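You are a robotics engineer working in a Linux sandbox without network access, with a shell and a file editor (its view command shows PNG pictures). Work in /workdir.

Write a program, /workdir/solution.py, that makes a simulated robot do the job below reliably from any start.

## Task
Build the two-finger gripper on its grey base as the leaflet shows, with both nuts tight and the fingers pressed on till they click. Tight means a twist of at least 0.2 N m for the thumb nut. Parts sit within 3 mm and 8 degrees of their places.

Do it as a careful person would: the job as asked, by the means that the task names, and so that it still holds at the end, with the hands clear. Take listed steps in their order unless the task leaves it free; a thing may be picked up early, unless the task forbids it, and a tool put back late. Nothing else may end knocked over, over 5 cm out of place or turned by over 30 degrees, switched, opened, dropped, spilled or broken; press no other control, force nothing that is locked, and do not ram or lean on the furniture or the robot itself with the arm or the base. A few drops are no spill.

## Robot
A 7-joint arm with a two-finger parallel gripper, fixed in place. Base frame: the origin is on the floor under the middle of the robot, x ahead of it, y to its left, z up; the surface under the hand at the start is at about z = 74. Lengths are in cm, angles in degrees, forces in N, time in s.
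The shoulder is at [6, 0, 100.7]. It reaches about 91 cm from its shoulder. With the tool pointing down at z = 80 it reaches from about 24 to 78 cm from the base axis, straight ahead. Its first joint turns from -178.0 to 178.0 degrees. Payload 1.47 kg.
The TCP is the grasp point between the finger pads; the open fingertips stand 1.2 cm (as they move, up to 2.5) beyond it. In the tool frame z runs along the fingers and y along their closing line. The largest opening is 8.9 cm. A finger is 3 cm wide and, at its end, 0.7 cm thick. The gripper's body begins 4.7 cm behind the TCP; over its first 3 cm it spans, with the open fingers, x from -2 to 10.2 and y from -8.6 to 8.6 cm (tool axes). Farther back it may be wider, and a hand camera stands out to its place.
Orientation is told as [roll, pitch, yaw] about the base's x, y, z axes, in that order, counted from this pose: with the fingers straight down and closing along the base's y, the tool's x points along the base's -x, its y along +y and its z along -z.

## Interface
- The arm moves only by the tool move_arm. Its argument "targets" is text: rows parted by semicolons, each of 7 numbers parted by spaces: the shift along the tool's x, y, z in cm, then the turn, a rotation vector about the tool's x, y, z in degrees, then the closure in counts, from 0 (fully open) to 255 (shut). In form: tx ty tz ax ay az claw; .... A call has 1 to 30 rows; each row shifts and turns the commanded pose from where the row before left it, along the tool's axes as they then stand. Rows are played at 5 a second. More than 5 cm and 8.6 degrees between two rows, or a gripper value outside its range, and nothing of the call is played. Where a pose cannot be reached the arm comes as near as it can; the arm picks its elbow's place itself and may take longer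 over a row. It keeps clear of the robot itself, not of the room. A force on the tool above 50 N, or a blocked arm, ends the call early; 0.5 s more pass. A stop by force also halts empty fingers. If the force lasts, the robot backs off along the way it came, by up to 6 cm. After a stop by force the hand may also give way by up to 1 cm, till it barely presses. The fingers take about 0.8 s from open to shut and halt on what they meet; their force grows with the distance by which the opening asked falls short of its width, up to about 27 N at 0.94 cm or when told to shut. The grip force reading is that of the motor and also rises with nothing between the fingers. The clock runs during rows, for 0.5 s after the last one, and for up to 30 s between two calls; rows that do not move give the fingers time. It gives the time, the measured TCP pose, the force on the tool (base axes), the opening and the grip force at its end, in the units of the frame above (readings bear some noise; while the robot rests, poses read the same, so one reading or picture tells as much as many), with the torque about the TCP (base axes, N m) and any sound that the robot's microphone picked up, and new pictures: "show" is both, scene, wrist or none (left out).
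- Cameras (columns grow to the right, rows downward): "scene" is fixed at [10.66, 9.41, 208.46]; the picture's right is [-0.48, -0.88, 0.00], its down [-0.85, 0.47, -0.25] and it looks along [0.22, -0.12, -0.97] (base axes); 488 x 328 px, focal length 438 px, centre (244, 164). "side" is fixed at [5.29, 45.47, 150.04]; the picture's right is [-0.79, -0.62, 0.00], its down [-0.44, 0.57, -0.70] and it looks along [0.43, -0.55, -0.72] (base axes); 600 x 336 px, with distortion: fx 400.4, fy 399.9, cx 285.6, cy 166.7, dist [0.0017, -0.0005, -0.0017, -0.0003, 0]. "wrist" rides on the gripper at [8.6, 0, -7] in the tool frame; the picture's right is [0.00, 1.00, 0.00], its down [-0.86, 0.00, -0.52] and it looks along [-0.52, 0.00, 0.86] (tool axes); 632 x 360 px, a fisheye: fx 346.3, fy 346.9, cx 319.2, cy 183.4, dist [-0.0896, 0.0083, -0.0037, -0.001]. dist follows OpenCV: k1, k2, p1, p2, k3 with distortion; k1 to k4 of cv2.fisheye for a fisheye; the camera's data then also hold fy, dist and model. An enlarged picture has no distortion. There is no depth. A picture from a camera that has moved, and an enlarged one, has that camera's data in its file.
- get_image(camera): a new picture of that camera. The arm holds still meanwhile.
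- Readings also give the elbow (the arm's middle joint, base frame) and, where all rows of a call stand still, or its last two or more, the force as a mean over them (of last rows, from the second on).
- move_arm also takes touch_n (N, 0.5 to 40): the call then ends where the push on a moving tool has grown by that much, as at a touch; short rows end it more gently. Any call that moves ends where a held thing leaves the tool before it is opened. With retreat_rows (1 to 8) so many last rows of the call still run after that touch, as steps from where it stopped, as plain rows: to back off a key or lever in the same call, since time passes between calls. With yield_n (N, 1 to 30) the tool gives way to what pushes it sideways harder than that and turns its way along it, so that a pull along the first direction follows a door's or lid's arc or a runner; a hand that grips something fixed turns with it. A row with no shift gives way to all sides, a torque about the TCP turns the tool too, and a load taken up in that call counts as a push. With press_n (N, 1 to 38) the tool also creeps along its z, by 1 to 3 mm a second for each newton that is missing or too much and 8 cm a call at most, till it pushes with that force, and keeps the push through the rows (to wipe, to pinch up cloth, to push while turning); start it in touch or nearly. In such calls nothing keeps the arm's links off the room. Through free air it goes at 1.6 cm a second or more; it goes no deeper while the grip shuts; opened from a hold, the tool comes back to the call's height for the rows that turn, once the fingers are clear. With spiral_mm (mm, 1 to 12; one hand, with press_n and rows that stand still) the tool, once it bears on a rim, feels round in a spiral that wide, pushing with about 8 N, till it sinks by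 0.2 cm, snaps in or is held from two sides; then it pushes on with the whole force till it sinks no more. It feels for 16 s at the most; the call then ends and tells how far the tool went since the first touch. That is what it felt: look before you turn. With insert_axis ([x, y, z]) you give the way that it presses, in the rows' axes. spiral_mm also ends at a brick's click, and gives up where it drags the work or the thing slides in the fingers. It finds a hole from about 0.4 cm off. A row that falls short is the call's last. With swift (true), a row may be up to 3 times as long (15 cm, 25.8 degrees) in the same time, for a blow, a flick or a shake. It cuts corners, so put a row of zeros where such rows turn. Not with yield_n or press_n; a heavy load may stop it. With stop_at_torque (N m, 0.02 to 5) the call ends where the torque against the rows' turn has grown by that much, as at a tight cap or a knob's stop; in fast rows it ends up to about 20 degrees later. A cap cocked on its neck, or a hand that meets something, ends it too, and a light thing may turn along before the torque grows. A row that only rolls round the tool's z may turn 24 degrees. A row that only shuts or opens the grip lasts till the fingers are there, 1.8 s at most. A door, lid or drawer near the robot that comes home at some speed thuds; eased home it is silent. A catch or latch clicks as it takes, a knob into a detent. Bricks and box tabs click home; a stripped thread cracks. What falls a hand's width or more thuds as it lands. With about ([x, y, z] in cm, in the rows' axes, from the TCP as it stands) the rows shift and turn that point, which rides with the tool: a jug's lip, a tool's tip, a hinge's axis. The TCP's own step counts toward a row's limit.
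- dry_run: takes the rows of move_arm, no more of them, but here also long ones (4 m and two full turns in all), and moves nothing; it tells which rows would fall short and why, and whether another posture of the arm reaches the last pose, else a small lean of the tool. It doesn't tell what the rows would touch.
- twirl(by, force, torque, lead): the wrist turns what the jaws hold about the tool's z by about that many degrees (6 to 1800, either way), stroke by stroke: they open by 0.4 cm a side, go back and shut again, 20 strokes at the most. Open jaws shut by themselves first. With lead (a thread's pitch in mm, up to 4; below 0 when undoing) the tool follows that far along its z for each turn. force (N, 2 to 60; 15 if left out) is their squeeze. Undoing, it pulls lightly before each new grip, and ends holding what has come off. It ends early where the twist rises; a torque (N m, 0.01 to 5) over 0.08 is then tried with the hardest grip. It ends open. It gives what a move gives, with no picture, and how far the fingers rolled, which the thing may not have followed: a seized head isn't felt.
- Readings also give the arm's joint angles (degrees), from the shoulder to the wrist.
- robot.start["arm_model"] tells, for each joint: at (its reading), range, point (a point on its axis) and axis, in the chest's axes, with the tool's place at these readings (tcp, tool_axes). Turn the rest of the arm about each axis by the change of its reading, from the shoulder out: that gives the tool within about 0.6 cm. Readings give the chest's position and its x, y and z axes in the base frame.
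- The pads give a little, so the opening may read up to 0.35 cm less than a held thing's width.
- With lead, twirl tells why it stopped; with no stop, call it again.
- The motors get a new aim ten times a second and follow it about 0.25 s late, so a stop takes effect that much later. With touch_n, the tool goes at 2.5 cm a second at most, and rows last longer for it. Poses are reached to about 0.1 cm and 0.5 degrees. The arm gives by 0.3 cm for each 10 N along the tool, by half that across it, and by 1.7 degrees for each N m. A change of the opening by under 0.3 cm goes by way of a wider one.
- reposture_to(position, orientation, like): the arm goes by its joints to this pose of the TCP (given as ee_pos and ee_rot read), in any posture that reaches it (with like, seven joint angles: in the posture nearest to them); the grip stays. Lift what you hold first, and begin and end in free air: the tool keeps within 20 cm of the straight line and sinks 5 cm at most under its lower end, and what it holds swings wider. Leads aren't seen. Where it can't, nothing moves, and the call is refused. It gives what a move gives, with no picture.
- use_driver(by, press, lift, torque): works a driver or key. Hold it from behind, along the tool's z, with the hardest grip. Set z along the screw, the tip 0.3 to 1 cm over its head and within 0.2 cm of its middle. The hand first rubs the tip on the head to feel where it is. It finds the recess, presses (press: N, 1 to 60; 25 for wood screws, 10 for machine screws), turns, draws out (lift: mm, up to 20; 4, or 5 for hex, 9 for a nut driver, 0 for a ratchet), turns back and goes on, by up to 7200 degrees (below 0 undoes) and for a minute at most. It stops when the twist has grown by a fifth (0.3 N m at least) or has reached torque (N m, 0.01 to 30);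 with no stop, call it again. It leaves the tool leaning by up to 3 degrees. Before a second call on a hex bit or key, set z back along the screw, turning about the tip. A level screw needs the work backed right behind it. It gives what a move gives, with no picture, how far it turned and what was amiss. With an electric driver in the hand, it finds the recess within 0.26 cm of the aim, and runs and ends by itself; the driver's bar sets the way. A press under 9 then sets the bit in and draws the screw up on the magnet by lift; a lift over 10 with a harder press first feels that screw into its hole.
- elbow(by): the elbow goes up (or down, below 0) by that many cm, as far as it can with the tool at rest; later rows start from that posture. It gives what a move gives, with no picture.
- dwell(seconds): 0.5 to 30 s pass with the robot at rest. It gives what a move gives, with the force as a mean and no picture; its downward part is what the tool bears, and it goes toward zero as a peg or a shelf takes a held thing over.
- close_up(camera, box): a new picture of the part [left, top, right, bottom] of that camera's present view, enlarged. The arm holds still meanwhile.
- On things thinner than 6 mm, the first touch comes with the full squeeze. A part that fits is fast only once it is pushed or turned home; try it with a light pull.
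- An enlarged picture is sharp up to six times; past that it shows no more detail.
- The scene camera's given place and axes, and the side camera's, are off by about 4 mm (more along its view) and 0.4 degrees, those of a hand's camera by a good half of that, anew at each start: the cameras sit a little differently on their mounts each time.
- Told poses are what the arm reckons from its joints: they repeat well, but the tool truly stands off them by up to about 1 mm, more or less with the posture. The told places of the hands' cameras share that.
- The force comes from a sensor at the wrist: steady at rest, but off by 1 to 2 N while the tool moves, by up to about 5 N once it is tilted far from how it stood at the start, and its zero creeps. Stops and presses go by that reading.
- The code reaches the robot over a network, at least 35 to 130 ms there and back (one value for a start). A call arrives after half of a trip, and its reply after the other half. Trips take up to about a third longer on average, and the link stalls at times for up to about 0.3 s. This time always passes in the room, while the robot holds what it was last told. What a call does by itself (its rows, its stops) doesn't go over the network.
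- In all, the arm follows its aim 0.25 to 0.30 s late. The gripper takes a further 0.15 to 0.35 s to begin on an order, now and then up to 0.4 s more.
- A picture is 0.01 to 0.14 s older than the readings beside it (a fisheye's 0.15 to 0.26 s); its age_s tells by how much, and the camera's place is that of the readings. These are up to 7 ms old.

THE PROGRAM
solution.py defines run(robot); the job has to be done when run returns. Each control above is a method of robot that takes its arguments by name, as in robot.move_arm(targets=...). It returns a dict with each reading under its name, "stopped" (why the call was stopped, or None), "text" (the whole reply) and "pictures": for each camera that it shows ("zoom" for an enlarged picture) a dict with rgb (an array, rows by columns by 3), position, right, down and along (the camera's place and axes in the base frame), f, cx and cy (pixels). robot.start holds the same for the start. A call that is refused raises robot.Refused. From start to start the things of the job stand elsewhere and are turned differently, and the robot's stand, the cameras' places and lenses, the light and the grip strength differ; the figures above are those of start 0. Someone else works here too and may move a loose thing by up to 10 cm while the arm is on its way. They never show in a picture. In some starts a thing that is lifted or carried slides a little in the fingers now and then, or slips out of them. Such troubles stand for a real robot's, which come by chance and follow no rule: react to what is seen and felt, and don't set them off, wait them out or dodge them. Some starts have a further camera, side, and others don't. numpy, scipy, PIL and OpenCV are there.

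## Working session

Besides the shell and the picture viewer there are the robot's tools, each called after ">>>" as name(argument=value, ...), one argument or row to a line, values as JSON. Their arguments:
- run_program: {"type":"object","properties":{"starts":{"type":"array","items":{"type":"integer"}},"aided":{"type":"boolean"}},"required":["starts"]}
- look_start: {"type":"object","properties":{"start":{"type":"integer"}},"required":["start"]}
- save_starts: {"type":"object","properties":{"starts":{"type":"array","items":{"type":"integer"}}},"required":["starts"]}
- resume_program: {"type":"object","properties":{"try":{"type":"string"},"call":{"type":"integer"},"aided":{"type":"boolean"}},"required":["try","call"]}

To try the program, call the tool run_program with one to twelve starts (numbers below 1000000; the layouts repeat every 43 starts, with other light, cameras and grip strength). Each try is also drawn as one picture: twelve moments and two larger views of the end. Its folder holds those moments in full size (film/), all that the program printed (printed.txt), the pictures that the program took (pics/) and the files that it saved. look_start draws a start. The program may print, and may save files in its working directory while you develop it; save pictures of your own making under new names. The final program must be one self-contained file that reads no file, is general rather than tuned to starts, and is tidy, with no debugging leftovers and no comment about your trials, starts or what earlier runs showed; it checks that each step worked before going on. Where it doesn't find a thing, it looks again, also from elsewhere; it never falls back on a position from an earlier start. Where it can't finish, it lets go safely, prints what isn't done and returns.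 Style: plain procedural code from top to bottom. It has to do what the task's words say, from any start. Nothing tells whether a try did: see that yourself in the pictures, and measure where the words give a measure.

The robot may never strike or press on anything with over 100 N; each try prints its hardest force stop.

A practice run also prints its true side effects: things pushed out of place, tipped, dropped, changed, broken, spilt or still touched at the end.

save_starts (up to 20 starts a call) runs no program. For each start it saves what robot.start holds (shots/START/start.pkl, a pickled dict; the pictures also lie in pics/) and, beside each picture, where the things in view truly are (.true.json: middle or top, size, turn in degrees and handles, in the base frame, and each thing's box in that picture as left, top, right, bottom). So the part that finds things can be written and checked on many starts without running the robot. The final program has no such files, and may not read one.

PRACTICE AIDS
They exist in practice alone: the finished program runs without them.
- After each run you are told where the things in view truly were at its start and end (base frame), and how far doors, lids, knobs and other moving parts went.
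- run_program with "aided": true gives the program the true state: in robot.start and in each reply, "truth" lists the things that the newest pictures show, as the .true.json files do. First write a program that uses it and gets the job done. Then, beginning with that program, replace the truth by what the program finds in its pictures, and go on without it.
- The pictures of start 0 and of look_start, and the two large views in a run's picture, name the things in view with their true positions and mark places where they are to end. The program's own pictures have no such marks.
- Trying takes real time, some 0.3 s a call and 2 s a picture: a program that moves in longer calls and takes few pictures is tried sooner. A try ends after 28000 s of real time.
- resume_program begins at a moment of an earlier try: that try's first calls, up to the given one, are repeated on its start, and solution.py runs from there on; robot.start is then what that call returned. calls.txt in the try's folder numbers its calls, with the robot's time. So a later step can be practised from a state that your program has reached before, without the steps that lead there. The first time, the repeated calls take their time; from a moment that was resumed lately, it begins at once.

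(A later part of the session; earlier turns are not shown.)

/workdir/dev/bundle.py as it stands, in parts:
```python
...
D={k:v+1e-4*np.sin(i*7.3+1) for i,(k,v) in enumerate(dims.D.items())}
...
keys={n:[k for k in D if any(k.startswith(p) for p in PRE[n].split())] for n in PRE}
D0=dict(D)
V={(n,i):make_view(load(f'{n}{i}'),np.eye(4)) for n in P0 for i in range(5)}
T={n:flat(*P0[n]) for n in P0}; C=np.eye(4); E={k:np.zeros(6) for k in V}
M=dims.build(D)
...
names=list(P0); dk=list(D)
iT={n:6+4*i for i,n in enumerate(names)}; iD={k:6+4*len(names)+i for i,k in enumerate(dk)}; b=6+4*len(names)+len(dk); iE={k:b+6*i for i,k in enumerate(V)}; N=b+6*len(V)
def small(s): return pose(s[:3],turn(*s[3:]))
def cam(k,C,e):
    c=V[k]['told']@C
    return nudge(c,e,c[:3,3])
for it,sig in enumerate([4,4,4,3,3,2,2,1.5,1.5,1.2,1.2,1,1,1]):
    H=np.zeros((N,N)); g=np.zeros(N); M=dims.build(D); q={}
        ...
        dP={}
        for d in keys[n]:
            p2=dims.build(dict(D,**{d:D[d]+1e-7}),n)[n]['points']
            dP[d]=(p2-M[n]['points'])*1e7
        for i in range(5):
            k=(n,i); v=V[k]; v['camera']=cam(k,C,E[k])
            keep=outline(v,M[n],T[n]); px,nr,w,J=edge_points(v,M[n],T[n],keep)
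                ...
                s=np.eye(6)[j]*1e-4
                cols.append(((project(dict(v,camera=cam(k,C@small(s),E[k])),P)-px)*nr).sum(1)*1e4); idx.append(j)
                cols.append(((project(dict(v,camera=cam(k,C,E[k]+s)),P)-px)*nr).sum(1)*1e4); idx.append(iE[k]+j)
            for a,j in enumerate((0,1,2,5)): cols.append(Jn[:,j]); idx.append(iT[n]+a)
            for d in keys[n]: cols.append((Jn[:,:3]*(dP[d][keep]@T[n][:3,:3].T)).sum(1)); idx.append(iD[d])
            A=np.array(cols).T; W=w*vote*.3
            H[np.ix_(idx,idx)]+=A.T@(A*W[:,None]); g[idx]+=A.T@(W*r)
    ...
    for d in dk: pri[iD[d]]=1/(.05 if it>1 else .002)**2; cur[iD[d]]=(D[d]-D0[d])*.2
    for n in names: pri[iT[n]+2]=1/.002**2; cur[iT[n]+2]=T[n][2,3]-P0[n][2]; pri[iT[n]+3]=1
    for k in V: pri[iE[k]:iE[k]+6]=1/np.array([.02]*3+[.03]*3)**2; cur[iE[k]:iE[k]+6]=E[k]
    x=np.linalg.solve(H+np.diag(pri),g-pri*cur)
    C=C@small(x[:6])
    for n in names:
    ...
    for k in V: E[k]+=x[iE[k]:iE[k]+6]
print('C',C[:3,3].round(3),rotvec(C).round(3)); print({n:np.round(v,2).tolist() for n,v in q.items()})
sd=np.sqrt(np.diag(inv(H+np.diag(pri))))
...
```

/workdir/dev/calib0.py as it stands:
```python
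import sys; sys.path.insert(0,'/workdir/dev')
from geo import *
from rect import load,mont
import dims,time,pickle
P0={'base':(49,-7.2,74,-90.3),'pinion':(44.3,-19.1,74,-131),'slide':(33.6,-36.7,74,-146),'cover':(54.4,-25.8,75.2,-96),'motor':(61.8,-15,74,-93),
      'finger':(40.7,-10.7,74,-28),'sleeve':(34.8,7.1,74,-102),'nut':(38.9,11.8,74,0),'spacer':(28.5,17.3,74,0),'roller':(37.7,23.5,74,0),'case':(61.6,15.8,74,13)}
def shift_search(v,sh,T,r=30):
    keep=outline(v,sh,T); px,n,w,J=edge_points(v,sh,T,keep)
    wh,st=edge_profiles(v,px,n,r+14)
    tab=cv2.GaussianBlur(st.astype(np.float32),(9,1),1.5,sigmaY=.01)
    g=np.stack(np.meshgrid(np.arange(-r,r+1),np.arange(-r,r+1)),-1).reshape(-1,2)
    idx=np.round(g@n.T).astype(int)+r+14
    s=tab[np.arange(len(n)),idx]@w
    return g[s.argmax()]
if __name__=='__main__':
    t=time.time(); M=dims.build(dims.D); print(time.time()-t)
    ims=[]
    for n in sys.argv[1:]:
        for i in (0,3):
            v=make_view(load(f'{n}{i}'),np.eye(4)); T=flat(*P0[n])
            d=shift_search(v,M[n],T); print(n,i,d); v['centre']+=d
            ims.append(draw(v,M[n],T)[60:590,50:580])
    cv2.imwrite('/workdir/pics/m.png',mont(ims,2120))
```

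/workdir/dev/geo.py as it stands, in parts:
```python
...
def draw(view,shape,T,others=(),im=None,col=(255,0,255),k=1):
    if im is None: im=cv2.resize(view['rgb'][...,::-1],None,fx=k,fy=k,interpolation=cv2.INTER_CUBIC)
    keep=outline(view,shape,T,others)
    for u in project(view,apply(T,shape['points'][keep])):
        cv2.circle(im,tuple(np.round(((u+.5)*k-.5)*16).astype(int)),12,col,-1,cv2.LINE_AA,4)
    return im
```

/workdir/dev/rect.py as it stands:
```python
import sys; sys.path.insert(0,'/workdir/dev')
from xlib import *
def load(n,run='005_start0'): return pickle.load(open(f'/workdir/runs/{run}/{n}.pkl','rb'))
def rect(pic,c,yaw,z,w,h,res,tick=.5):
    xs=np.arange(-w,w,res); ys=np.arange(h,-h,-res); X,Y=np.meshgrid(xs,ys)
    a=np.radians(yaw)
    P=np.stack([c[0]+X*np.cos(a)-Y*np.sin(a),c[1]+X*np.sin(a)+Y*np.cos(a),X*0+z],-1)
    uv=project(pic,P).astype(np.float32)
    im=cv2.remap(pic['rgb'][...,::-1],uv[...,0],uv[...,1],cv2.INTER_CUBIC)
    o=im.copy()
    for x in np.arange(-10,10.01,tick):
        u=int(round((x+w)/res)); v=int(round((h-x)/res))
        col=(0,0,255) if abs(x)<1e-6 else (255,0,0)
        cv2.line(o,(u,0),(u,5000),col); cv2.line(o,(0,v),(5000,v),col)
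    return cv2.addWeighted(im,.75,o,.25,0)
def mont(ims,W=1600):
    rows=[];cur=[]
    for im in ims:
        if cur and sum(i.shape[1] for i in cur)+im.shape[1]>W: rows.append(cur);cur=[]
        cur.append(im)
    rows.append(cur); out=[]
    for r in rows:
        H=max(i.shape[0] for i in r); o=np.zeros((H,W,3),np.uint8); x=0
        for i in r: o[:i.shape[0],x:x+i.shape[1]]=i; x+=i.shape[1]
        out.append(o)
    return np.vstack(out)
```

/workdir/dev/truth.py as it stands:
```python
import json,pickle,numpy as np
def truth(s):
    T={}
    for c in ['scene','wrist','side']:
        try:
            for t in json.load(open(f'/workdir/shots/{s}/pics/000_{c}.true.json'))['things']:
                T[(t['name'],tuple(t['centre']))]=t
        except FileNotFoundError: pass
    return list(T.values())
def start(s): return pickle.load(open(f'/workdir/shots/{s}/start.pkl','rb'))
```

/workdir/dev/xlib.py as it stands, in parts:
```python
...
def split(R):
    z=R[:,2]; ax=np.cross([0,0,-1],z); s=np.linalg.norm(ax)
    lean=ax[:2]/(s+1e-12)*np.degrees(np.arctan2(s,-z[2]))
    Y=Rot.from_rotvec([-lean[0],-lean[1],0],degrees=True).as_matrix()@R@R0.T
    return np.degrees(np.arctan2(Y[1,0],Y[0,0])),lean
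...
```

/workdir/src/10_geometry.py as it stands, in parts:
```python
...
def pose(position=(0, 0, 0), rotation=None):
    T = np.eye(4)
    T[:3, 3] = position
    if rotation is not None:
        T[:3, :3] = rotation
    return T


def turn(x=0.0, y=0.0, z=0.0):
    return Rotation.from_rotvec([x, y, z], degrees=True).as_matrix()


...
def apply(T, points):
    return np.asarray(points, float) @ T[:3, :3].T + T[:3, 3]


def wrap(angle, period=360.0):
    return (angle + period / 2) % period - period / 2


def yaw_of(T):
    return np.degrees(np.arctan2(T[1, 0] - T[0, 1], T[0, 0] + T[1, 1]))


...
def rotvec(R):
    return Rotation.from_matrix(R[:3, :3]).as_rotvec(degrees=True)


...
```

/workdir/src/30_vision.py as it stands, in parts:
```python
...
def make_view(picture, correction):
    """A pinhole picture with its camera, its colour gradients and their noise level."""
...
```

```bash
cd /workdir; cat > src/20_arm.py <<'E'
# ---------------------------------------------------------------- moving the arm

def note(reply):
    state["tool"] = pose(reply["ee_pos"], Rotation.from_euler("xyz", reply["ee_rot"], degrees=True).as_matrix() @ DOWN)
    state["joints"] = reply["joint angles"]
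    state["width"] = reply["width"]
    state["force"] = np.array(reply.get("mean force", reply["wrist_force"]))
    return reply


def facing(yaw, lean=(0.0, 0.0)):
    return turn(*lean) @ turn(z=yaw) @ DOWN


def yaw_and_lean(T):
    axis = np.cross([0, 0, -1], T[:3, 2])[:2]
    lean = axis / (norm(axis) + 1e-12) * np.degrees(np.arctan2(norm(axis), -T[2, 2]))
    return yaw_of(turn(*-lean) @ T[:3, :3] @ DOWN), lean


def bearing(point):
    return np.degrees(np.arctan2(point[1] - SHOULDER[1], point[0] - SHOULDER[0]))


def wrist_bearing(T):
    return bearing(T[:3, 3] - HAND_LENGTH * T[:3, 2])


def wrist_roll(T):
    """About what the last joint reads at the tool pose T, with the elbow up."""
    return wrap(wrist_bearing(T) + 180 - yaw_and_lean(T)[0])


def stretch(T):
    """The distance from shoulder to wrist that the tool pose T calls for."""
    v = T[:3, 3] - HAND_LENGTH * T[:3, 2] - SHOULDER
    along = v @ T[:3, 2]
    return np.hypot(along, norm(v - along * T[:3, 2]) - WRIST_OFFSET)


def rows_to(start, goal, step=4.8):
    """Rows along the straight line, turning the way that the last joint allows."""
    (yaw, lean), (_, new_lean) = yaw_and_lean(start), yaw_and_lean(goal)
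    by = wrist_bearing(goal) - wrist_bearing(start) - wrist_roll(goal) + wrist_roll(start)
    shift = goal[:3, 3] - start[:3, 3]
    count = int(max(1, np.ceil(norm(shift) / step), np.ceil(np.hypot(by, 1.3 * norm(new_lean - lean)) / 8.2)))
    rows, before = [], start[:3, :3]
    for t in np.arange(1, count + 1) / count:
        after = facing(yaw + t * by, lean + t * (new_lean - lean))
        rows.append([*(before.T @ shift / count), *rotvec(before.T @ after)])
        before = after
    return rows


def play(rows, rest=0, **options):
    rows = list(rows) + [[0] * 6] * rest
    for first in range(0, len(rows), 30):
        text = "; ".join(" ".join(f"{v:.4f}" for v in row) + f" {state['claw']}" for row in rows[first:first + 30])
        reply = note(state["robot"].move_arm(targets=text, **options))
        if reply["stopped"]:
            break
    return reply


def go(*goals, step=4.8, rest=2, **options):
    poses = [state["tool"], *goals]
    return play([row for a, b in zip(poses, poses[1:]) for row in rows_to(a, b, step)], rest, **options)


def raise_elbow(goal=None):
    """Back to the upright posture, in free air."""
    goal = state["tool"] if goal is None else goal
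    q = state["joints"]
    like = [wrist_bearing(goal), q[1], 0, q[3], 0, q[5], wrist_roll(goal)]
    angles = Rotation.from_matrix(goal[:3, :3] @ DOWN).as_euler("xyz", degrees=True)
    return note(state["robot"].reposture_to(position=goal[:3, 3].tolist(), orientation=angles.tolist(),
                                            like=[float(v) for v in like]))


E
cat > src/05_const.py <<'E'
DOWN = np.diag([-1.0, 1.0, -1.0])
SHOULDER = np.array([6.0, 0.0, 100.7])
HAND_LENGTH, WRIST_OFFSET = 24.7, 7.6
PIXEL_SHIFT = -0.5

state = {}


E
cat > dev/x2.py <<'E'
import pickle,time
for f in ['00_head','05_const','10_geometry','20_arm','30_vision']: exec(open(f'/workdir/src/{f}.py').read())
def brief(r): return ' | '.join(l for l in r['text'].split('\n') if not l.startswith(('chest','elbow')))
def keep(pic,name): pickle.dump(dict(pic,tool=state['tool'],width=state['width']),open(name+'.pkl','wb'))
def zoomd(d,k,name):
    # d: direction in camera frame (x,y,z)
    r=np.hypot(d[0],d[1])+1e-9; t=np.arctan2(r,d[2]); s=t*(1-.0896*t*t+.0083*t**4)/r*346.5
    u,v=319.2+d[0]*s,183.4+d[1]*s; w=316/k
    u=np.clip(u,w,632-w); v=np.clip(v,w,360-w)
    pic=state['robot'].close_up(camera='wrist',box=[int(u-w),int(v-w),int(u+w),int(v+w)])['pictures']['zoom']
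    keep(pic,name); return pic
MOUNT=pose([8.6,0,-7],np.array([[0,1,0],[-.856,0,-.517],[-.517,0,.856]]).T)
def shot(P,k,name): return zoomd(apply(inv(state['tool']@MOUNT),P),k,name)
E
python3 -c "
import sys; sys.path.insert(0,'dev')
from truth import *
for t in truth(3): print(t['name'],t['centre'],t['yaw'])
print(start(3)['arm_model'])"
cat > solution.py <<'E'
exec(open('/workdir/dev/x2.py').read())
def run(robot):
    state.update(robot=robot,claw=0); note(robot.start)
    t0=time.time()
    G=pose([45,-38,90],facing(140))
    r=raise_elbow(G); print(brief(r),time.time()-t0)
    for i in range(2): print(brief(play([],2)))
    for i in range(3): print(brief(go(G)))
    for c in (0,40,80,120,160,200,230,255):
        state['claw']=c; r=play([],5); w=r['width']
        go(pose([45,-38,77.3],facing(140)))
        r=go(pose([45,-38,74.5],facing(140)),touch_n=2,step=.1,rest=0); a=r['ee_pos'][2],r['wrist_force'][2],r['stopped']
        r=play([],3); print(c,w,a,r['ee_pos'],r['mean force'],r['t'],round(time.time()-t0))
        go(pose([45,-38,80],facing(140)))
        zoomd([0,.2,1],1.8,f'g{c}')
        if c in(0,120,230):
            p=robot.close_up(camera='side',box=[0,0,600,336])['pictures']['zoom']
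            u=(np.array([45,-38,84])-p['position']); u=np.array([u@p['right'],u@p['down']])/(u@p['along'])*367+[285.6,166.7]
            keep(robot.close_up(camera='side',box=[int(u[0]-50),int(u[1]-35),int(u[0]+50),int(u[1]+35)])['pictures']['zoom'],f's{c}')
    state['claw']=0
    go(pose([45,-38,90],facing(140)))
    seen=set()
    things=[dict(name='base',centre=[49.5,-11.5,77])]+robot.start['truth']
    for t in things:
        n=t['name'].split()[-1]
        if n in seen: continue
        seen.add(n); P=np.array(t['centre']); az=bearing(P)
        for i,a in enumerate((45,135,225,315) if n in('base','slide','finger','motor','case','cover') else (50,310)):
            big=n in('base','case','cover')
            R=facing(az+a); G=pose([P[0],P[1],85]+R@[9 if big else 4,0,0],R)
            if stretch(G)>63 or G[0,3]>62: continue
            r=go(G); print(n,i,(state['tool'][:3,3]-G[:3,3]).round(2),r['joint angles'],r['t'],round(time.time()-t0))
            shot(P,2 if big else 3.5,f'{n}{i}')
        if abs(state['joints'][2])>20: print('RE',brief(raise_elbow()),round(time.time()-t0))
E
```

```text
gear motor [41.5, 10.4, 76.8] -71.0
gear case [54.1, 16.9, 74.9] 177.0
brass pinion [44.3, -33.6, 75.1] -140.0
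slotted cover [57.1, -33.9, 75.4] -88.0
spacer tube [33.1, 23.4, 75.8] -177.0
guide roller [41.6, 3.5, 74.6] 100.0
toothed slide [43.6, -46.4, 75.6] -146.0
finger sleeve [39.4, -16.1, 75.2] -68.0
spacer tube [32.1, -20.5, 75.8] 20.0
guide roller [56.6, -3.5, 74.6] 97.0
toothed slide [36.7, -24.2, 75.6] 67.0
finger sleeve [41.9, -0.3, 75.2] -58.0
thumb nut [29.3, 15.9, 75.2] 54.0
gripper finger [59.3, -9.5, 77.1] -94.0
thumb nut [36.9, 17.5, 75.2] -67.0
gripper finger [34.4, -14.0, 77.1] 49.0
{'at': [-67.85, -24.56, -0.98, 130.17, -0.34, 74.39, 111.33], 'range': [[-175.0, 175.0], [-116.0, 118.0], [-175.0, 175.0], [-3.0, 181.0], [-175.0, 175.0], [-95.0, 178.0], [-175.0, 175.0]], 'point': [[6.0, 0.0, 0.0], [6.0, 0.0, 0.0], [1.41, 11.28, 26.65], [3.13, 6.83, 28.83], [15.86, -25.85, 27.08], [15.86, -25.85, 27.08], [18.64, -32.93, 17.38]], 'axis': [[0.0, 0.0, 1.0], [0.9262, 0.377, 0.0], [-0.1567, 0.385, 0.9095], [0.9319, 0.3626, 0.0071], [0.3511, -0.8969, -0.269], [0.9313, 0.3642, 0.0013], [0.0012, 0.0004, -1.0]], 'slides': [False, False, False, False, False, False, False], 'tcp': [18.65, -32.92, 2.4], 'tool_axes': [[-1.0, -0.0005, -0.0012], [-0.0005, 1.0, 0.0004], [0.0012, 0.0004, -1.0]]}
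```

```bash
cd /workdir; sed -i 's/45,-38/32,-38/g; s/G\[0,3\]>62/G[0,3]>60.5/' solution.py
```

```text
(no output)
```

>>> run_program(
  starts=[3],
  aided=true,
)

```text
start 3: the program ran to its end; ended at 276 s after 141 calls; force stops 0; side effects: none; picture: runs/006_start3/film.png
truly, at the start (base frame, cm): gear motor middle [41.5, 10.4, 76.8], turned -71.0 degrees; gear case middle [54.1, 16.9, 74.9], turned 177.0 degrees; brass pinion middle [44.3, -33.6, 75.1], turned -140.0 degrees; slotted cover middle [57.1, -33.9, 75.4], turned -88.0 degrees; spacer tube middle [33.1, 23.4, 75.8], turned -177.0 degrees; guide roller middle [41.6, 3.5, 74.6], turned 100.0 degrees; toothed slide middle [43.6, -46.4, 75.6], turned -146.0 degrees; finger sleeve middle [39.4, -16.1, 75.2], turned -68.0 degrees; spacer tube middle [32.1, -20.5, 75.8], turned 20.0 degrees; guide roller middle [56.6, -3.5, 74.6], turned 97.0 degrees; toothed slide middle [36.7, -24.2, 75.6], turned 67.0 degrees; finger sleeve middle [41.9, -0.3, 75.2], turned -58.0 degrees; thumb nut middle [29.3, 15.9, 75.2], turned 54.0 degrees; gripper finger middle [59.3, -9.5, 77.1], turned -94.0 degrees; thumb nut middle [36.9, 17.5, 75.2], turned -67.0 degrees; gripper finger middle [34.4, -14.0, 77.1], turned 49.0 degrees
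truly, at the end (base frame, cm): gear motor middle [41.5, 10.4, 76.8], turned -71.0 degrees; gear case middle [54.1, 16.9, 74.9], turned 177.0 degrees; brass pinion middle [44.3, -33.6, 75.1], turned -140.0 degrees; slotted cover middle [57.1, -33.9, 75.4], turned -88.0 degrees; spacer tube middle [33.1, 23.4, 75.8], turned -177.0 degrees; guide roller middle [41.6, 3.5, 74.6], turned 100.0 degrees; toothed slide middle [43.6, -46.4, 75.6], turned -146.0 degrees; finger sleeve middle [39.4, -16.1, 75.2], turned -68.0 degrees; spacer tube middle [32.1, -20.5, 75.8], turned 20.0 degrees; guide roller middle [56.6, -3.5, 74.6], turned 97.0 degrees; toothed slide middle [36.7, -24.2, 75.6], turned 67.0 degrees; finger sleeve middle [41.9, -0.3, 75.2], turned -58.0 degrees; thumb nut middle [29.3, 15.9, 75.2], turned 54.0 degrees; gripper finger middle [59.3, -9.5, 77.1], turned -94.0 degrees; thumb nut middle [36.9, 17.5, 75.2], turned -67.0 degrees; gripper finger middle [34.4, -14.0, 77.1], turned 49.0 degrees
.3, 5.3, 45.6, 122.5] 145.6 147
pinion 1 [-0.06  0.02 -0.05] [-51.1, 11.9, 13.8, 123.4, -4.0, 44.9, -123.4] 153.7 155
cover 0 [-0.02 -0.09 -0.18] [-20.7, 25.4, -22.0, 105.6, 11.9, 51.7, 120.4] 161.9 162
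cover 1 [-0.   -0.02  0.07] [-36.2, 50.0, -4.7, 62.3, 3.7, 67.9, 38.1] 165.3 166
cover 3 [0.   0.02 0.05] [-54.8, 26.5, 31.4, 106.2, -17.1, 51.7, -117.0] 170.8 170
RE t: 172.3 | ee_pos: [55.34, -25.01, 85.06] | ee_rot: [0.5, 0.0, -78.4] | wrist_force: [-0.5, 0.4, -0.2] | ft_torque: [-0.05, -0.08, -0.01] | width: 8.84 | grip_force: 0.1 | joint angles: [-28.8, 23.0, 2.0, 106.8, -0.6, 49.9, -128.2] 173
tube 0 [ 0.03 -0.   -0.02] [-2.2, -18.9, 38.9, 153.4, 17.5, 42.9, 111.5] 178.1 176
tube 1 [-0.    0.01 -0.05] [41.0, -15.1, 5.3, 153.8, 2.0, 41.4, -126.0] 186.2 184
roller 0 [ 0.12  0.01 -0.06] [-27.7, -16.9, 28.9, 153.7, 12.3, 41.8, 115.2] 195.1 192
roller 1 [ 0.01  0.03 -0.03] [14.8, -15.1, -3.9, 153.9, -1.7, 41.4, -123.6] 203.3 199
slide 0 [-0.16  0.   -0.22] [-30.8, 29.1, -27.0, 101.4, 16.4, 53.7, 121.3] 213.0 208
slide 1 [-0.02 -0.   -0.01] [-45.4, 37.3, -10.8, 84.7, 7.5, 58.6, 38.3] 216.3 212
slide 2 [-0.01  0.05  0.04] [-54.0, 36.9, 7.5, 84.8, -5.3, 58.5, -39.4] 219.8 216
slide 3 [-0.01 -0.07 -0.01] [-70.1, 28.6, 25.5, 101.4, -15.0, 53.3, -122.7] 223.1 220
RE t: 224.5 | ee_pos: [43.99, -42.53, 85.03] | ee_rot: [0.1, 0.0, -95.7] | wrist_force: [-0.2, 0.2, -0.1] | ft_torque: [-0.02, -0.04, 0.0] | width: 8.84 | grip_force: 0.0 | joint angles: [-48.4, 26.2, 0.2, 101.9, 0.0, 51.9, -132.5] 222
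sleeve 0 [-0.    0.09 -0.03] [-26.0, -12.7, -4.7, 151.7, -1.6, 40.9, 126.3] 232.2 227
sleeve 1 [ 0.03 -0.04 -0.03] [10.0, -14.4, -31.3, 151.2, -11.4, 41.8, -116.1] 240.4 233
RE t: 241.9 | ee_pos: [38.46, -12.24, 84.93] | ee_rot: [-0.2, 0.0, -75.9] | wrist_force: [-0.2, 0.2, 0.0] | ft_torque: [-0.02, -0.04, -0.01] | width: 8.84 | grip_force: 0.0 | joint angles: [-19.2, -12.4, -1.5, 151.4, -0.6, 41.1, -124.2] 236
nut 0 [ 0.03 -0.02 -0.03] [-22.5, -51.1, 54.4, 164.3, 46.1, 61.1, 87.6] 247.9 239
nut 1 [-0.05  0.03  0.02] [33.0, -33.7, 9.5, 167.6, 7.1, 46.0, -127.9] 256.0 246
finger 0 [ 0.12  0.16 -0.05] [-22.5, 17.1, 9.9, 115.9, -3.9, 47.4, 134.5] 265.3 254
finger 3 [ 0.07  0.01 -0.13] [-56.3, 27.6, 54.1, 114.5, -28.4, 52.4, -111.8] 273.6 260
RE t: 275.5 | ee_pos: [57.12, -6.19, 84.91] | ee_rot: [-0.5, 0.1, -55.4] | wrist_force: [-0.3, 0.1, -0.2] | ft_torque: [-0.02, -0.05, 0.0] | width: 8.84 | grip_force: 0.0 | joint angles: [-14.1, 17.3, 7.7, 115.4, -3.4, 47.9, -129.1] 262
```

```bash
cd /workdir; cut -c1-330 runs/006_start3/printed.txt | head -40
```

```text
t: 3.3 | ee_pos: [32.05, -38.07, 89.99] | ee_rot: [0.0, -0.2, 140.1] | wrist_force: [0.2, 0.0, 0.0] | ft_torque: [0.0, 0.03, 0.0] | width: 8.88 | grip_force: 0.1 | joint angles: [-55.2, 3.1, -0.4, 124.9, -0.1, 52.2, -15.6] 2.5476315021514893
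t: 4.3 | ee_pos: [32.02, -38.06, 90.0] | ee_rot: [0.0, -0.2, 140.0] | wrist_force: [0.0, 0.1, -0.1] | mean force: [-0.01, 0.11, -0.05] | ft_torque: [-0.02, 0.0, 0.01] | width: 8.88 | grip_force: 0.2 | joint angles: [-55.2, 3.0, -0.4, 124.9, -0.1, 52.2, -15.5] | joints allow a turn about the tool's z of: [190.0, -160.0]
t: 5.3 | ee_pos: [32.02, -38.07, 90.0] | ee_rot: [0.0, -0.2, 140.0] | wrist_force: [0.1, 0.0, 0.0] | mean force: [-0.01, 0.07, -0.08] | ft_torque: [0.0, 0.02, 0.0] | width: 8.88 | grip_force: 0.0 | joint angles: [-55.2, 3.1, -0.4, 124.9, -0.1, 52.2, -15.5] | joints allow a turn about the tool's z of: [190.0, -160.0]
t: 6.5 | ee_pos: [32.02, -37.93, 90.01] | ee_rot: [0.0, -0.2, 140.0] | wrist_force: [0.0, 0.2, -0.1] | mean force: [-0.03, 0.22, -0.05] | ft_torque: [-0.02, 0.0, 0.0] | width: 8.88 | grip_force: 0.0 | joint angles: [-55.2, 2.9, -0.4, 125.1, -0.1, 52.1, -15.5] | joints allow a turn about the tool's z of: [190.0, -160.0]
t: 7.7 | ee_pos: [31.91, -37.96, 89.99] | ee_rot: [-0.1, 0.5, 140.0] | wrist_force: [0.2, 0.2, -0.1] | mean force: [0.06, 0.17, -0.1] | ft_torque: [-0.02, 0.03, 0.0] | width: 8.88 | grip_force: 0.1 | joint angles: [-55.3, 2.4, -0.5, 125.9, 0.3, 51.2, -15.9] | joints allow a turn about the tool's z of: [190.0, -160.0]
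t: 8.9 | ee_pos: [32.06, -38.04, 90.0] | ee_rot: [0.0, -0.2, 140.0] | wrist_force: [0.1, 0.1, 0.0] | mean force: [0.07, 0.07, 0.0] | ft_torque: [-0.01, 0.02, 0.01] | width: 8.88 | grip_force: 0.0 | joint angles: [-55.2, 3.1, -0.4, 124.9, -0.1, 52.2, -15.5] | joints allow a turn about the tool's z of: [190.0, -160.0]
0 8.88 (75.25, 0.1, "stopped in row 22: the force on the tool changed by as much as was asked; the commanded pose now lies on the row's line, as far along as the tool got") [31.98, -38.05, 75.25] [-0.04, 0.09, 0.08] 18.4 16
40 7.49 (75.75, 0.3, "stopped in row 18: the force on the tool changed by as much as was asked; the commanded pose now lies on the row's line, as far along as the tool got") [32.02, -38.04, 75.76] [-0.04, 0.26, 0.16] 28.6 27
80 6.07 (76.11, 0.2, "stopped in row 14: the force on the tool changed by as much as was asked; the commanded pose now lies on the row's line, as far along as the tool got") [31.99, -38.01, 76.12] [-0.14, 0.32, 0.0] 37.6 37
120 4.69 (76.35, 0.1, "stopped in row 12: the force on the tool changed by as much as was asked; the commanded pose now lies on the row's line, as far along as the tool got") [32.0, -38.06, 76.35] [-0.01, 0.37, 0.03] 46.3 45
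160 3.27 (76.49, 0.2, "stopped in row 10: the force on the tool changed by as much as was asked; the commanded pose now lies on the row's line, as far along as the tool got") [32.02, -38.01, 76.49] [-0.05, 0.17, 0.06] 54.8 55
200 1.88 (76.56, 0.2, "stopped in row 9: the force on the tool changed by as much as was asked; the commanded pose now lies on the row's line, as far along as the tool got") [31.98, -38.02, 76.55] [-0.03, 0.04, 0.07] 62.9 63
230 0.79 (76.51, 0.0, "stopped in row 11: the force on the tool changed by as much as was asked; the commanded pose now lies on the row's line, as far along as the tool got") [31.96, -37.99, 76.51] [-0.12, 0.29, -0.05] 71.4 71
255 0.0 (76.47, 0.3, "stopped in row 11: the force on the tool changed by as much as was asked; the commanded pose now lies on the row's line, as far along as the tool got") [32.04, -38.05, 76.47] [-0.09, 0.17, -0.01] 80.1 81
base 0 [-0.05  0.06 -0.04] [-37.7, -4.2, 13.8, 142.8, 0.8, 41.5, 125.2] 86.9 88
base 1 [ 0.02 -0.02  0.08] [-41.8, 18.4, 21.1, 115.1, -8.4, 48.1, 43.8] 90.2 92
base 2 [-0.08  0.   -0.07] [-43.4, 21.4, 38.3, 115.2, -17.4, 49.0, -25.8] 93.5 96
base 3 [ 0.02 -0.04  0.06] [-59.6, -7.5, 54.2, 143.0, 9.0, 41.5, -132.4] 96.8 100
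RE t: 98.8 | ee_pos: [45.02, -3.76, 85.06] | ee_rot: [0.2, -0.2, -59.9] | wrist_force: [-0.1, 0.2, -0.1] | ft_torque: [-0.03, -0.03, -0.01] | width: 8.84 | grip_force: 0.0 | joint angles: [-7.3, -4.3, 1.8, 143.0, 0.1, 41.1, -125.7] 103
motor 0 [-0.   -0.02  0.02] [-19.0, -15.5, 31.4, 152.0, 11.9, 42.0, 121.1] 106.4 109
motor 1 [-0.09  0.01  0.02] [-11.7, -3.1, 24.0, 141.3, 2.1, 41.7, 39.5] 109.7 113
motor 2 [ 0.07 -0.01  0.01] [-3.6, -3.0, 24.0, 141.3, 1.7, 41.4, -42.4] 113.2 116
motor 3 [-0.07 -0.05  0.01] [7.0, -14.1, 14.3, 152.6, 5.6, 41.0, -134.8] 116.5 120
case 0 [ 0.05 -0.05  0.  ] [-5.5, 6.7, 16.9, 130.1, -2.8, 43.9, 129.0] 124.8 128
case 2 [ 0.06 -0.02 -0.01] [-12.3, 36.5, 46.3, 98.7, -30.8, 57.9, -18.8] 130.4 133
case 3 [ 0.03 -0.01  0.04] [-48.2, 29.6, 79.5, 128.2, -37.8, 52.7, -99.4] 133.9 137
RE t: 136.0 | ee_pos: [45.98, 20.75, 85.09] | ee_rot: [-0.2, -0.1, -25.9] | wrist_force: [0.1, 0.2, 0.3] | ft_torque: [-0.01, 0.01, -0.01] | width: 8.84 | grip_force: 0.1 | joint angles: [9.1, 6.4, 18.5, 130.4, -3.1, 43.7, -124.3] 140
pinion 0 [ 0.35 -0.01 -0.04] [-28.4, 12.8, -16.7, 122.3, 5.3, 45.6, 122.5] 145.6 147
pinion 1 [-0.06  0.02 -0.05] [-51.1, 11.9, 13.8, 123.4, -4.0, 44.9, -123.4] 153.7 155
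cover 0 [-0.02 -0.09 -0.18] [-20.7, 25.4, -22.0, 105.6, 11.9, 51.7, 120.4] 161.9 162
cover 1 [-0.   -0.02  0.07] [-36.2, 50.0, -4.7, 62.3, 3.7, 67.9, 38.1] 165.3 166
cover 3 [0.   0.02 0.05] [-54.8, 26.5, 31.4, 106.2, -17.1, 51.7, -117.0] 170.8 170
RE t: 172.3 | ee_pos: [55.34, -25.01, 85.06] | ee_rot: [0.5, 0.0, -78.4] | wrist_force: [-0.5, 0.4, -0.2] | ft_torque: [-0.05, -0.08, -0.01] | width: 8.84 | grip_force: 0.1 | joint angles: [-28.8, 23.0, 2.0, 106.8, -0.6, 49.9, -128.2] 173
tube 0 [ 0.03 -0.   -0.02] [-2.2, -18.9, 38.9, 153.4, 17.5, 42.9, 111.5] 178.1 176
tube 1 [-0.    0.01 -0.05] [41.0, -15.1, 5.3, 153.8, 2.0, 41.4, -126.0] 186.2 184
roller 0 [ 0.12  0.01 -0.06] [-27.7, -16.9, 28.9, 153.7, 12.3, 41.8, 115.2] 195.1 192
roller 1 [ 0.01  0.03 -0.03] [14.8, -15.1, -3.9, 153.9, -1.7, 41.4, -123.6] 203.3 199
slide 0 [-0.16  0.   -0.22] [-30.8, 29.1, -27.0, 101.4, 16.4, 53.7, 121.3] 213.0 208
slide 1 [-0.02 -0.   -0.01] [-45.4, 37.3, -10.8, 84.7, 7.5, 58.6, 38.3] 216.3 212
slide 2 [-0.01  0.05  0.04] [-54.0, 36.9, 7.5, 84.8, -5.3, 58.5, -39.4] 219.8 216
```

```bash
cd /workdir
python3 - <<'E'
import sys; sys.path.insert(0,'/workdir/dev')
from rect import *
L=lambda n:load(n,'006_start3')['rgb'][...,::-1]
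ims=[cv2.resize(L(n),None,fx=.62,fy=.62,interpolation=cv2.INTER_AREA) for n in ['g0','g120','g200','g255']]+[L(n)[:,60:-60] for n in['s0','s120','s230']]+[cv2.resize(L(n),None,fx=.62,fy=.62,interpolation=cv2.INTER_AREA) for n in['base0','slide2','cover0','nut0']]
cv2.imwrite('/workdir/pics/m.png',mont(ims,1570))
E
cat > solution.py <<'E'
exec(open('/workdir/dev/x2.py').read())
def run(robot):
    state.update(robot=robot,claw=0); note(robot.start)
    G=pose([32,-38,85],facing(140))
    raise_elbow(G); play([],3)
    def mv(d,n=1,**k):
        nonlocal G
        G=G@pose(d); r=play([list(np.array(d)/n)+[0,0,0]]*n,2,**k)
        print(d,n,k,(state['tool'][:3,3]-G[:3,3]).round(2),rotvec(state['tool']@inv(G)).round(1),r['t'])
    mv([0,0,0])
    for i in range(4): mv([.01,0,0])
    for i in range(4): mv([.05,0,0])
    for i in range(3): mv([0,.05,0])
    for i in range(3): mv([0,0,1]); mv([0,0,-1])
    for i in range(2): mv([0,0,1],5,touch_n=3); mv([0,0,-1],5)
    for i in range(4): mv([0,0,.2])
    for i in range(2): mv([5,0,0]); mv([-5,0,0])
    for i in range(2): mv([0,20,0],5); mv([0,-20,0],5)
    print(brief(robot.dwell(seconds=10)))
E
```

```text
(no output)
```

View /workdir/pics/m.png

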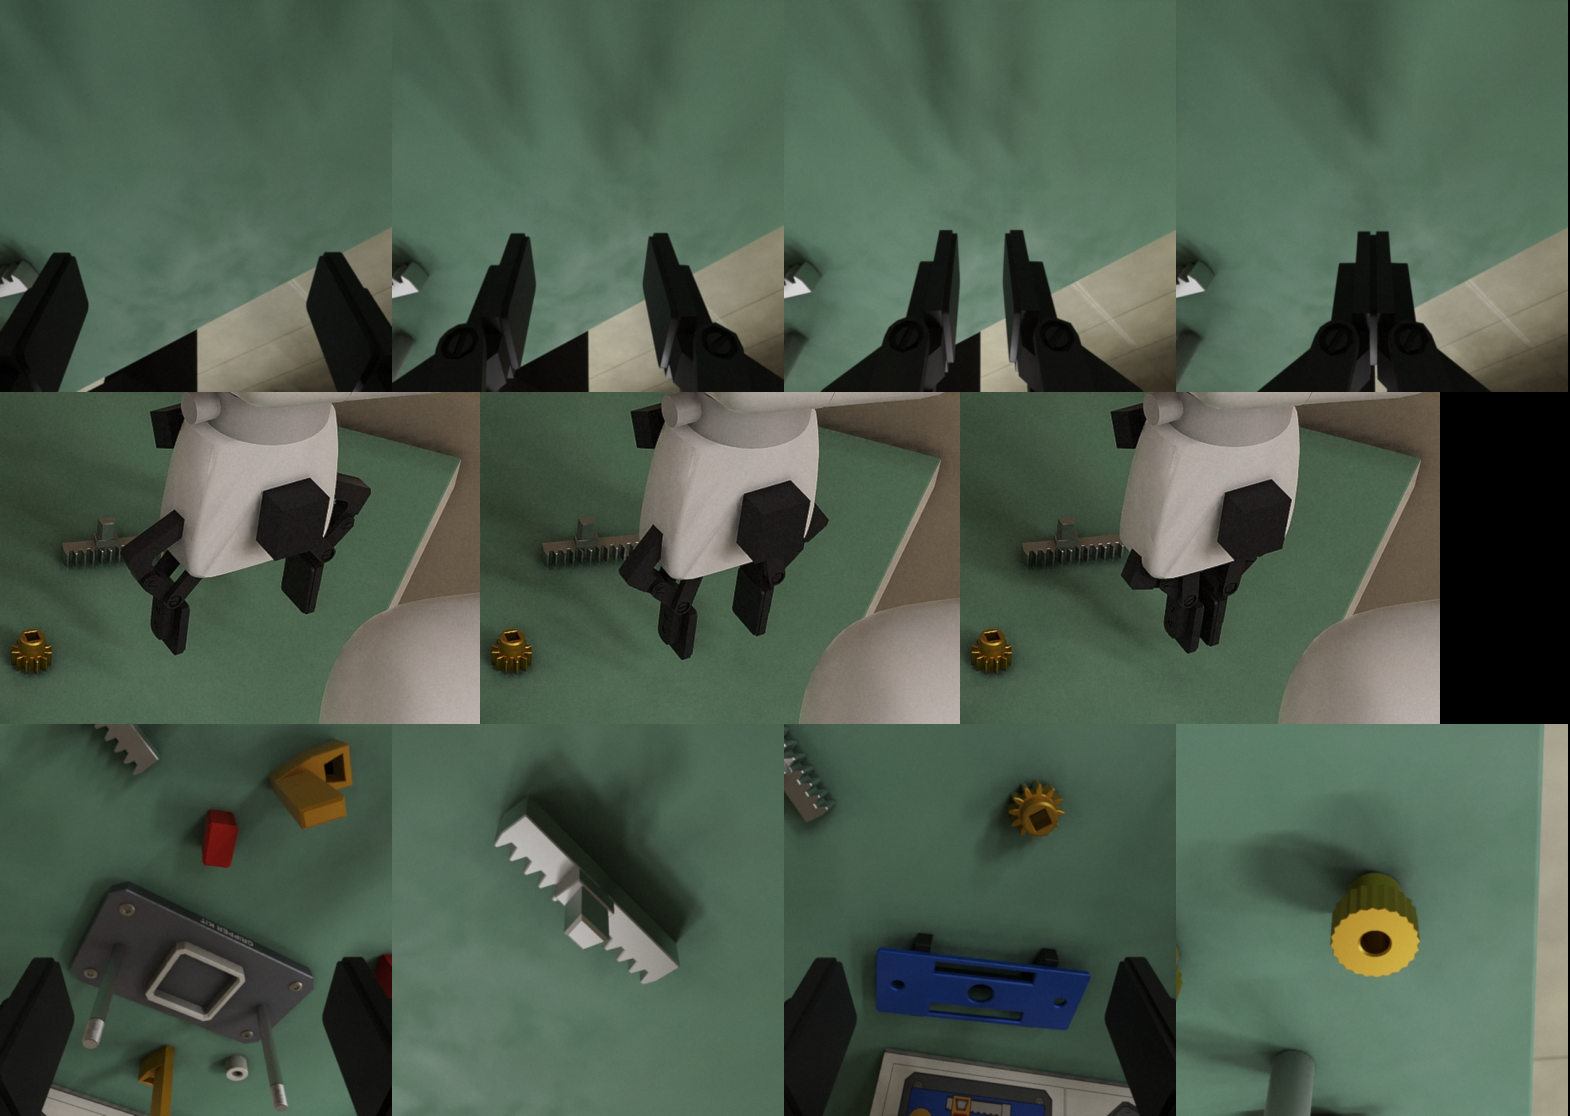

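>>> run_program(
  starts=[3],
  aided=true,
)

```text
start 3: the program ran to its end; ended at 63 s after 37 calls; force stops 0; side effects: none; picture: runs/007_start3/film.png
truly, at the start (base frame, cm): gear motor middle [41.5, 10.4, 76.8], turned -71.0 degrees; gear case middle [54.1, 16.9, 74.9], turned 177.0 degrees; brass pinion middle [44.3, -33.6, 75.1], turned -140.0 degrees; slotted cover middle [57.1, -33.9, 75.4], turned -88.0 degrees; spacer tube middle [33.1, 23.4, 75.8], turned -177.0 degrees; guide roller middle [41.6, 3.5, 74.6], turned 100.0 degrees; toothed slide middle [43.6, -46.4, 75.6], turned -146.0 degrees; finger sleeve middle [39.4, -16.1, 75.2], turned -68.0 degrees; spacer tube middle [32.1, -20.5, 75.8], turned 20.0 degrees; guide roller middle [56.6, -3.5, 74.6], turned 97.0 degrees; toothed slide middle [36.7, -24.2, 75.6], turned 67.0 degrees; finger sleeve middle [41.9, -0.3, 75.2], turned -58.0 degrees; thumb nut middle [29.3, 15.9, 75.2], turned 54.0 degrees; gripper finger middle [59.3, -9.5, 77.1], turned -94.0 degrees; thumb nut middle [36.9, 17.5, 75.2], turned -67.0 degrees; gripper finger middle [34.4, -14.0, 77.1], turned 49.0 degrees
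truly, at the end (base frame, cm): gear motor middle [41.5, 10.4, 76.8], turned -71.0 degrees; gear case middle [54.1, 16.9, 74.9], turned 177.0 degrees; brass pinion middle [44.3, -33.6, 75.1], turned -140.0 degrees; slotted cover middle [57.1, -33.9, 75.4], turned -88.0 degrees; spacer tube middle [33.1, 23.4, 75.8], turned -177.0 degrees; guide roller middle [41.6, 3.5, 74.6], turned 100.0 degrees; toothed slide middle [43.6, -46.4, 75.6], turned -146.0 degrees; finger sleeve middle [39.4, -16.1, 75.2], turned -68.0 degrees; spacer tube middle [32.1, -20.5, 75.8], turned 20.0 degrees; guide roller middle [56.6, -3.5, 74.6], turned 97.0 degrees; toothed slide middle [36.7, -24.2, 75.6], turned 67.0 degrees; finger sleeve middle [41.9, -0.3, 75.2], turned -58.0 degrees; thumb nut middle [29.3, 15.9, 75.2], turned 54.0 degrees; gripper finger middle [59.3, -9.5, 77.1], turned -94.0 degrees; thumb nut middle [36.9, 17.5, 75.2], turned -67.0 degrees; gripper finger middle [34.4, -14.0, 77.1], turned 49.0 degrees
[0, 0, 0] 1 {} [-0.01 -0.01  0.04] [ 0.  0. -0.] 5.7
[0.01, 0, 0] 1 {} [-0.02 -0.    0.04] [ 0.  0. -0.] 6.9
[0.01, 0, 0] 1 {} [-0.03  0.    0.04] [ 0.  0. -0.] 8.1
[0.01, 0, 0] 1 {} [-0.03  0.01  0.04] [ 0.  0. -0.] 9.3
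[0.01, 0, 0] 1 {} [-0.04  0.02  0.04] [ 0.  0. -0.] 10.5
[0.05, 0, 0] 1 {} [ 0.05 -0.01  0.03] [ 0.  0. -0.] 11.7
[0.05, 0, 0] 1 {} [0.01 0.02 0.03] [ 0.  0. -0.] 12.9
[0.05, 0, 0] 1 {} [-0.03  0.05  0.03] [ 0.  0. -0.] 14.1
[0.05, 0, 0] 1 {} [-0.05 -0.04  0.04] [ 0.  0. -0.] 15.3
[0, 0.05, 0] 1 {} [-0.02  0.    0.04] [ 0.  0. -0.] 16.5
[0, 0.05, 0] 1 {} [0.01 0.04 0.04] [ 0.  0. -0.] 17.8
[0, 0.05, 0] 1 {} [ 0.04 -0.02  0.05] [ 0.  0. -0.] 18.9
[0, 0, 1] 1 {} [-0.01 -0.04  0.03] [ 0.  0. -0.] 20.2
[0, 0, -1] 1 {} [-0.02  0.06 -0.01] [ 0.  0. -0.] 21.4
[0, 0, 1] 1 {} [ 0.   -0.03  0.03] [ 0.  0. -0.] 22.6
[0, 0, -1] 1 {} [ 0.   -0.02  0.02] [ 0.  0. -0.] 23.8
[0, 0, 1] 1 {} [-0.01 -0.02  0.  ] [ 0.  0. -0.] 25.0
[0, 0, -1] 1 {} [-0.05  0.03  0.02] [ 0.  0. -0.] 26.2
[0, 0, 1] 5 {'touch_n': 3} [-0.01 -0.04 -0.02] [ 0.  0. -0.] 28.2
[0, 0, -1] 5 {} [-0.02  0.01 -0.02] [ 0.  0. -0.] 30.2
[0, 0, 1] 5 {'touch_n': 3} [-0.02 -0.02 -0.02] [ 0.  0. -0.] 32.2
[0, 0, -1] 5 {} [-0.03 -0.   -0.02] [ 0.  0. -0.] 34.2
[0, 0, 0.2] 1 {} [-0.04 -0.01  0.03] [ 0.  0. -0.] 35.4
[0, 0, 0.2] 1 {} [-0.02 -0.03  0.04] [ 0.  0. -0.] 36.6
[0, 0, 0.2] 1 {} [-0.03 -0.01  0.07] [ 0.  0. -0.] 37.8
[0, 0, 0.2] 1 {} [-0.03 -0.02  0.04] [ 0.  0. -0.] 39.0
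[5, 0, 0] 1 {} [0.03 0.01 0.  ] [ 0.  0. -0.] 40.3
[-5, 0, 0] 1 {} [ 0.02 -0.02  0.  ] [ 0.  0. -0.] 41.5
[5, 0, 0] 1 {} [-0.04  0.02  0.03] [ 0.  0. -0.] 42.7
[-5, 0, 0] 1 {} [ 0.01 -0.04 -0.02] [ 0.  0. -0.] 43.9
[0, 20, 0] 5 {} [-0.03  0.01 -0.03] [ 0.  0. -0.] 45.9
[0, -20, 0] 5 {} [ 0.    0.02 -0.01] [ 0.  0. -0.] 47.9
[0, 20, 0] 5 {} [-0.04 -0.03 -0.04] [ 0.1  0.1 -0. ] 49.9
[0, -20, 0] 5 {} [-0.03 -0.    0.  ] [ 0.  0. -0.] 51.9
t: 62.5 | ee_pos: [32.07, -38.27, 84.21] | ee_rot: [0.0, 0.0, 140.0] | wrist_force: [0.0, 0.1, -0.1] | mean force: [-0.14, 0.25, -0.02] | ft_torque: [0.0, -0.01, 0.0] | width: 8.88 | grip_force: 0.1 | joint angles: [-50.7, 9.1, -5.1, 128.3, 1.1, 42.7, -16.5]
```

```bash
cd /workdir
python3 - <<'E'
s=open('/workdir/dev/bundle.py').read()
s=s.replace("V={(n,i):make_view(load(f'{n}{i}'),np.eye(4)) for n in P0 for i in range(5)}",
"""import os
V={((n,0),i):make_view(load(f'{n}{i}'),np.eye(4)) for n in P0 for i in range(5)}
P0={(n,0):v for n,v in P0.items()}
P3=dict(base=(49.6,-11.5,74,-90),motor=(41.5,10.4,74,-71),case=(54.1,16.9,74,177),pinion=(44.3,-33.6,74,-140),cover=(57.1,-33.9,75.2,-88),spacer=(33.1,23.4,74,0),roller=(41.6,3.5,74,0),slide=(43.6,-46.4,74,-146),sleeve=(39.4,-16.1,74,-68),nut=(29.3,15.9,74,0),finger=(59.3,-9.5,74,-94))
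for n in P3:
    P0[n,1]=P3[n]
    for i in range(4):
        f=f"{'tube' if n=='spacer' else n}{i}"
        if os.path.exists(f'/workdir/runs/006_start3/{f}.pkl'): V[(n,1),i]=make_view(load(f,'006_start3'),np.eye(4))
FIX='st_x m_sz p_hz s_z r_z l_top g_top n_z e_z c_z'.split()
D.update(b_w=15.201,b_h=8.101,b_z=1.2001,f_z=1.9001,l_sz=1.8001,l_sw=1.6001,l_z=1.1001,g_z=1.6001,c_floor=.4001,m_z2=2.8001,m_z3=3.6001,c_w=5.6501,p_z=1.1501,p_w0=.15001,r_r=.93,e_cut=.15,e_bev=.15,m_core=4.18,sc_x=6.3,sc_y=2.95); D0=dict(D)
""")
s=s.replace("C=np.eye(4); E=","C=[np.eye(4),np.eye(4)]; E=").replace("M[k[0]]","M[k[0][0]]").replace("iT={n:6+4*i","iT={n:14+4*i").replace("iD={k:6+4","iD={k:14+4").replace("b=6+4*len","b=14+4*len")
s=s.replace("M[n]","M[n[0]]").replace("for d in keys[n]:\n            p2","for d in keys[n[0]]:\n            p2").replace("}),n)[n]","}),n[0])[n[0]]").replace("for d in keys[n]: cols","for d in keys[n[0]]: cols")
s=s.replace("k=(n,i); v=V[k]; v['camera']=cam(k,C,E[k])","k=(n,i)\n            if k not in V: continue\n            v=V[k]; v['camera']=cam(k,C[n[1]],E[k])")
s=s.replace("cam(k,C@small(s),E[k])),P)-px)*nr).sum(1)*1e4); idx.append(j)","cam(k,C[n[1]]@small(s),E[k])),P)-px)*nr).sum(1)*1e4); idx.append(j+6*n[1])").replace("cam(k,C,E[k]+s)","cam(k,C[n[1]],E[k]+s)")
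s=s.replace("            A=np.array","            cols+=[nr[:,0],nr[:,1]]; idx+=[12,13]\n            A=np.array")
s=s.replace("    C=C@small(x[:6])","    C=[C[0]@small(x[:6]),C[1]@small(x[6:12])]; PS+=x[12:14]\n    for v in V.values(): v['centre']+=x[12:14]")
s=s.replace("for it,sig in enumerate([4,4,4,","PS=np.zeros(2)\nfor it,sig in enumerate([5,4,4,4,3,3,")
s=s.replace("    for n in names: pri[iT[n]+2]=1/.002**2","    for d in FIX: pri[iD[d]]=1/(.001 if d=='st_x' else .006)**2; cur[iD[d]]=D[d]-D0[d]\n    for n in names: pri[iT[n]+2]=1/.03**2")
s=s[:s.index("print('C'")]+'''for c in C: print('C',c[:3,3].round(3),rotvec(c).round(3))
print(PS)
sd=np.sqrt(np.diag(inv(H+np.diag(pri))))
for n in names:
    print(n,T[n][:3,3].round(2),round(yaw_of(T[n]),2),np.round(q[n],2),' '.join(f'{d}={D[d]:.3f}'+('?' if sd[iD[d]]>.015 else '') for d in keys[n[0]]) if n[1]==0 else '')
print(np.std(list(E.values()),0).round(3))
pickle.dump((D,C,T,E),open('/workdir/dev/bundle.pkl','wb'))
ims=[]
for k in [(('base',1),0),(('base',1),2),(('base',0),1),(('case',1),0),(('cover',1),0),(('motor',1),1)]:
    ims.append(draw(V[k],M[k[0][0]],T[k[0]],k=1.4)[180:780,100:800])
cv2.imwrite('/workdir/pics/m.png',mont(ims,2100))
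'''
open('/workdir/dev/bundle2.py','w').write(s)
E
time python3 dev/bundle2.py
```

```text
Traceback (most recent call last):
  File "/workdir/dev/bundle2.py", line 35, in <module>
    dP[d]=(p2-M[n[0]]['points'])*1e7
           ~~^~~~~~~~~~~~~~~~~~
ValueError: operands could not be broadcast together with shapes (1289,3) (1285,3) 

real	0m6.179s
user	0m7.907s
sys	0m1.043s
```

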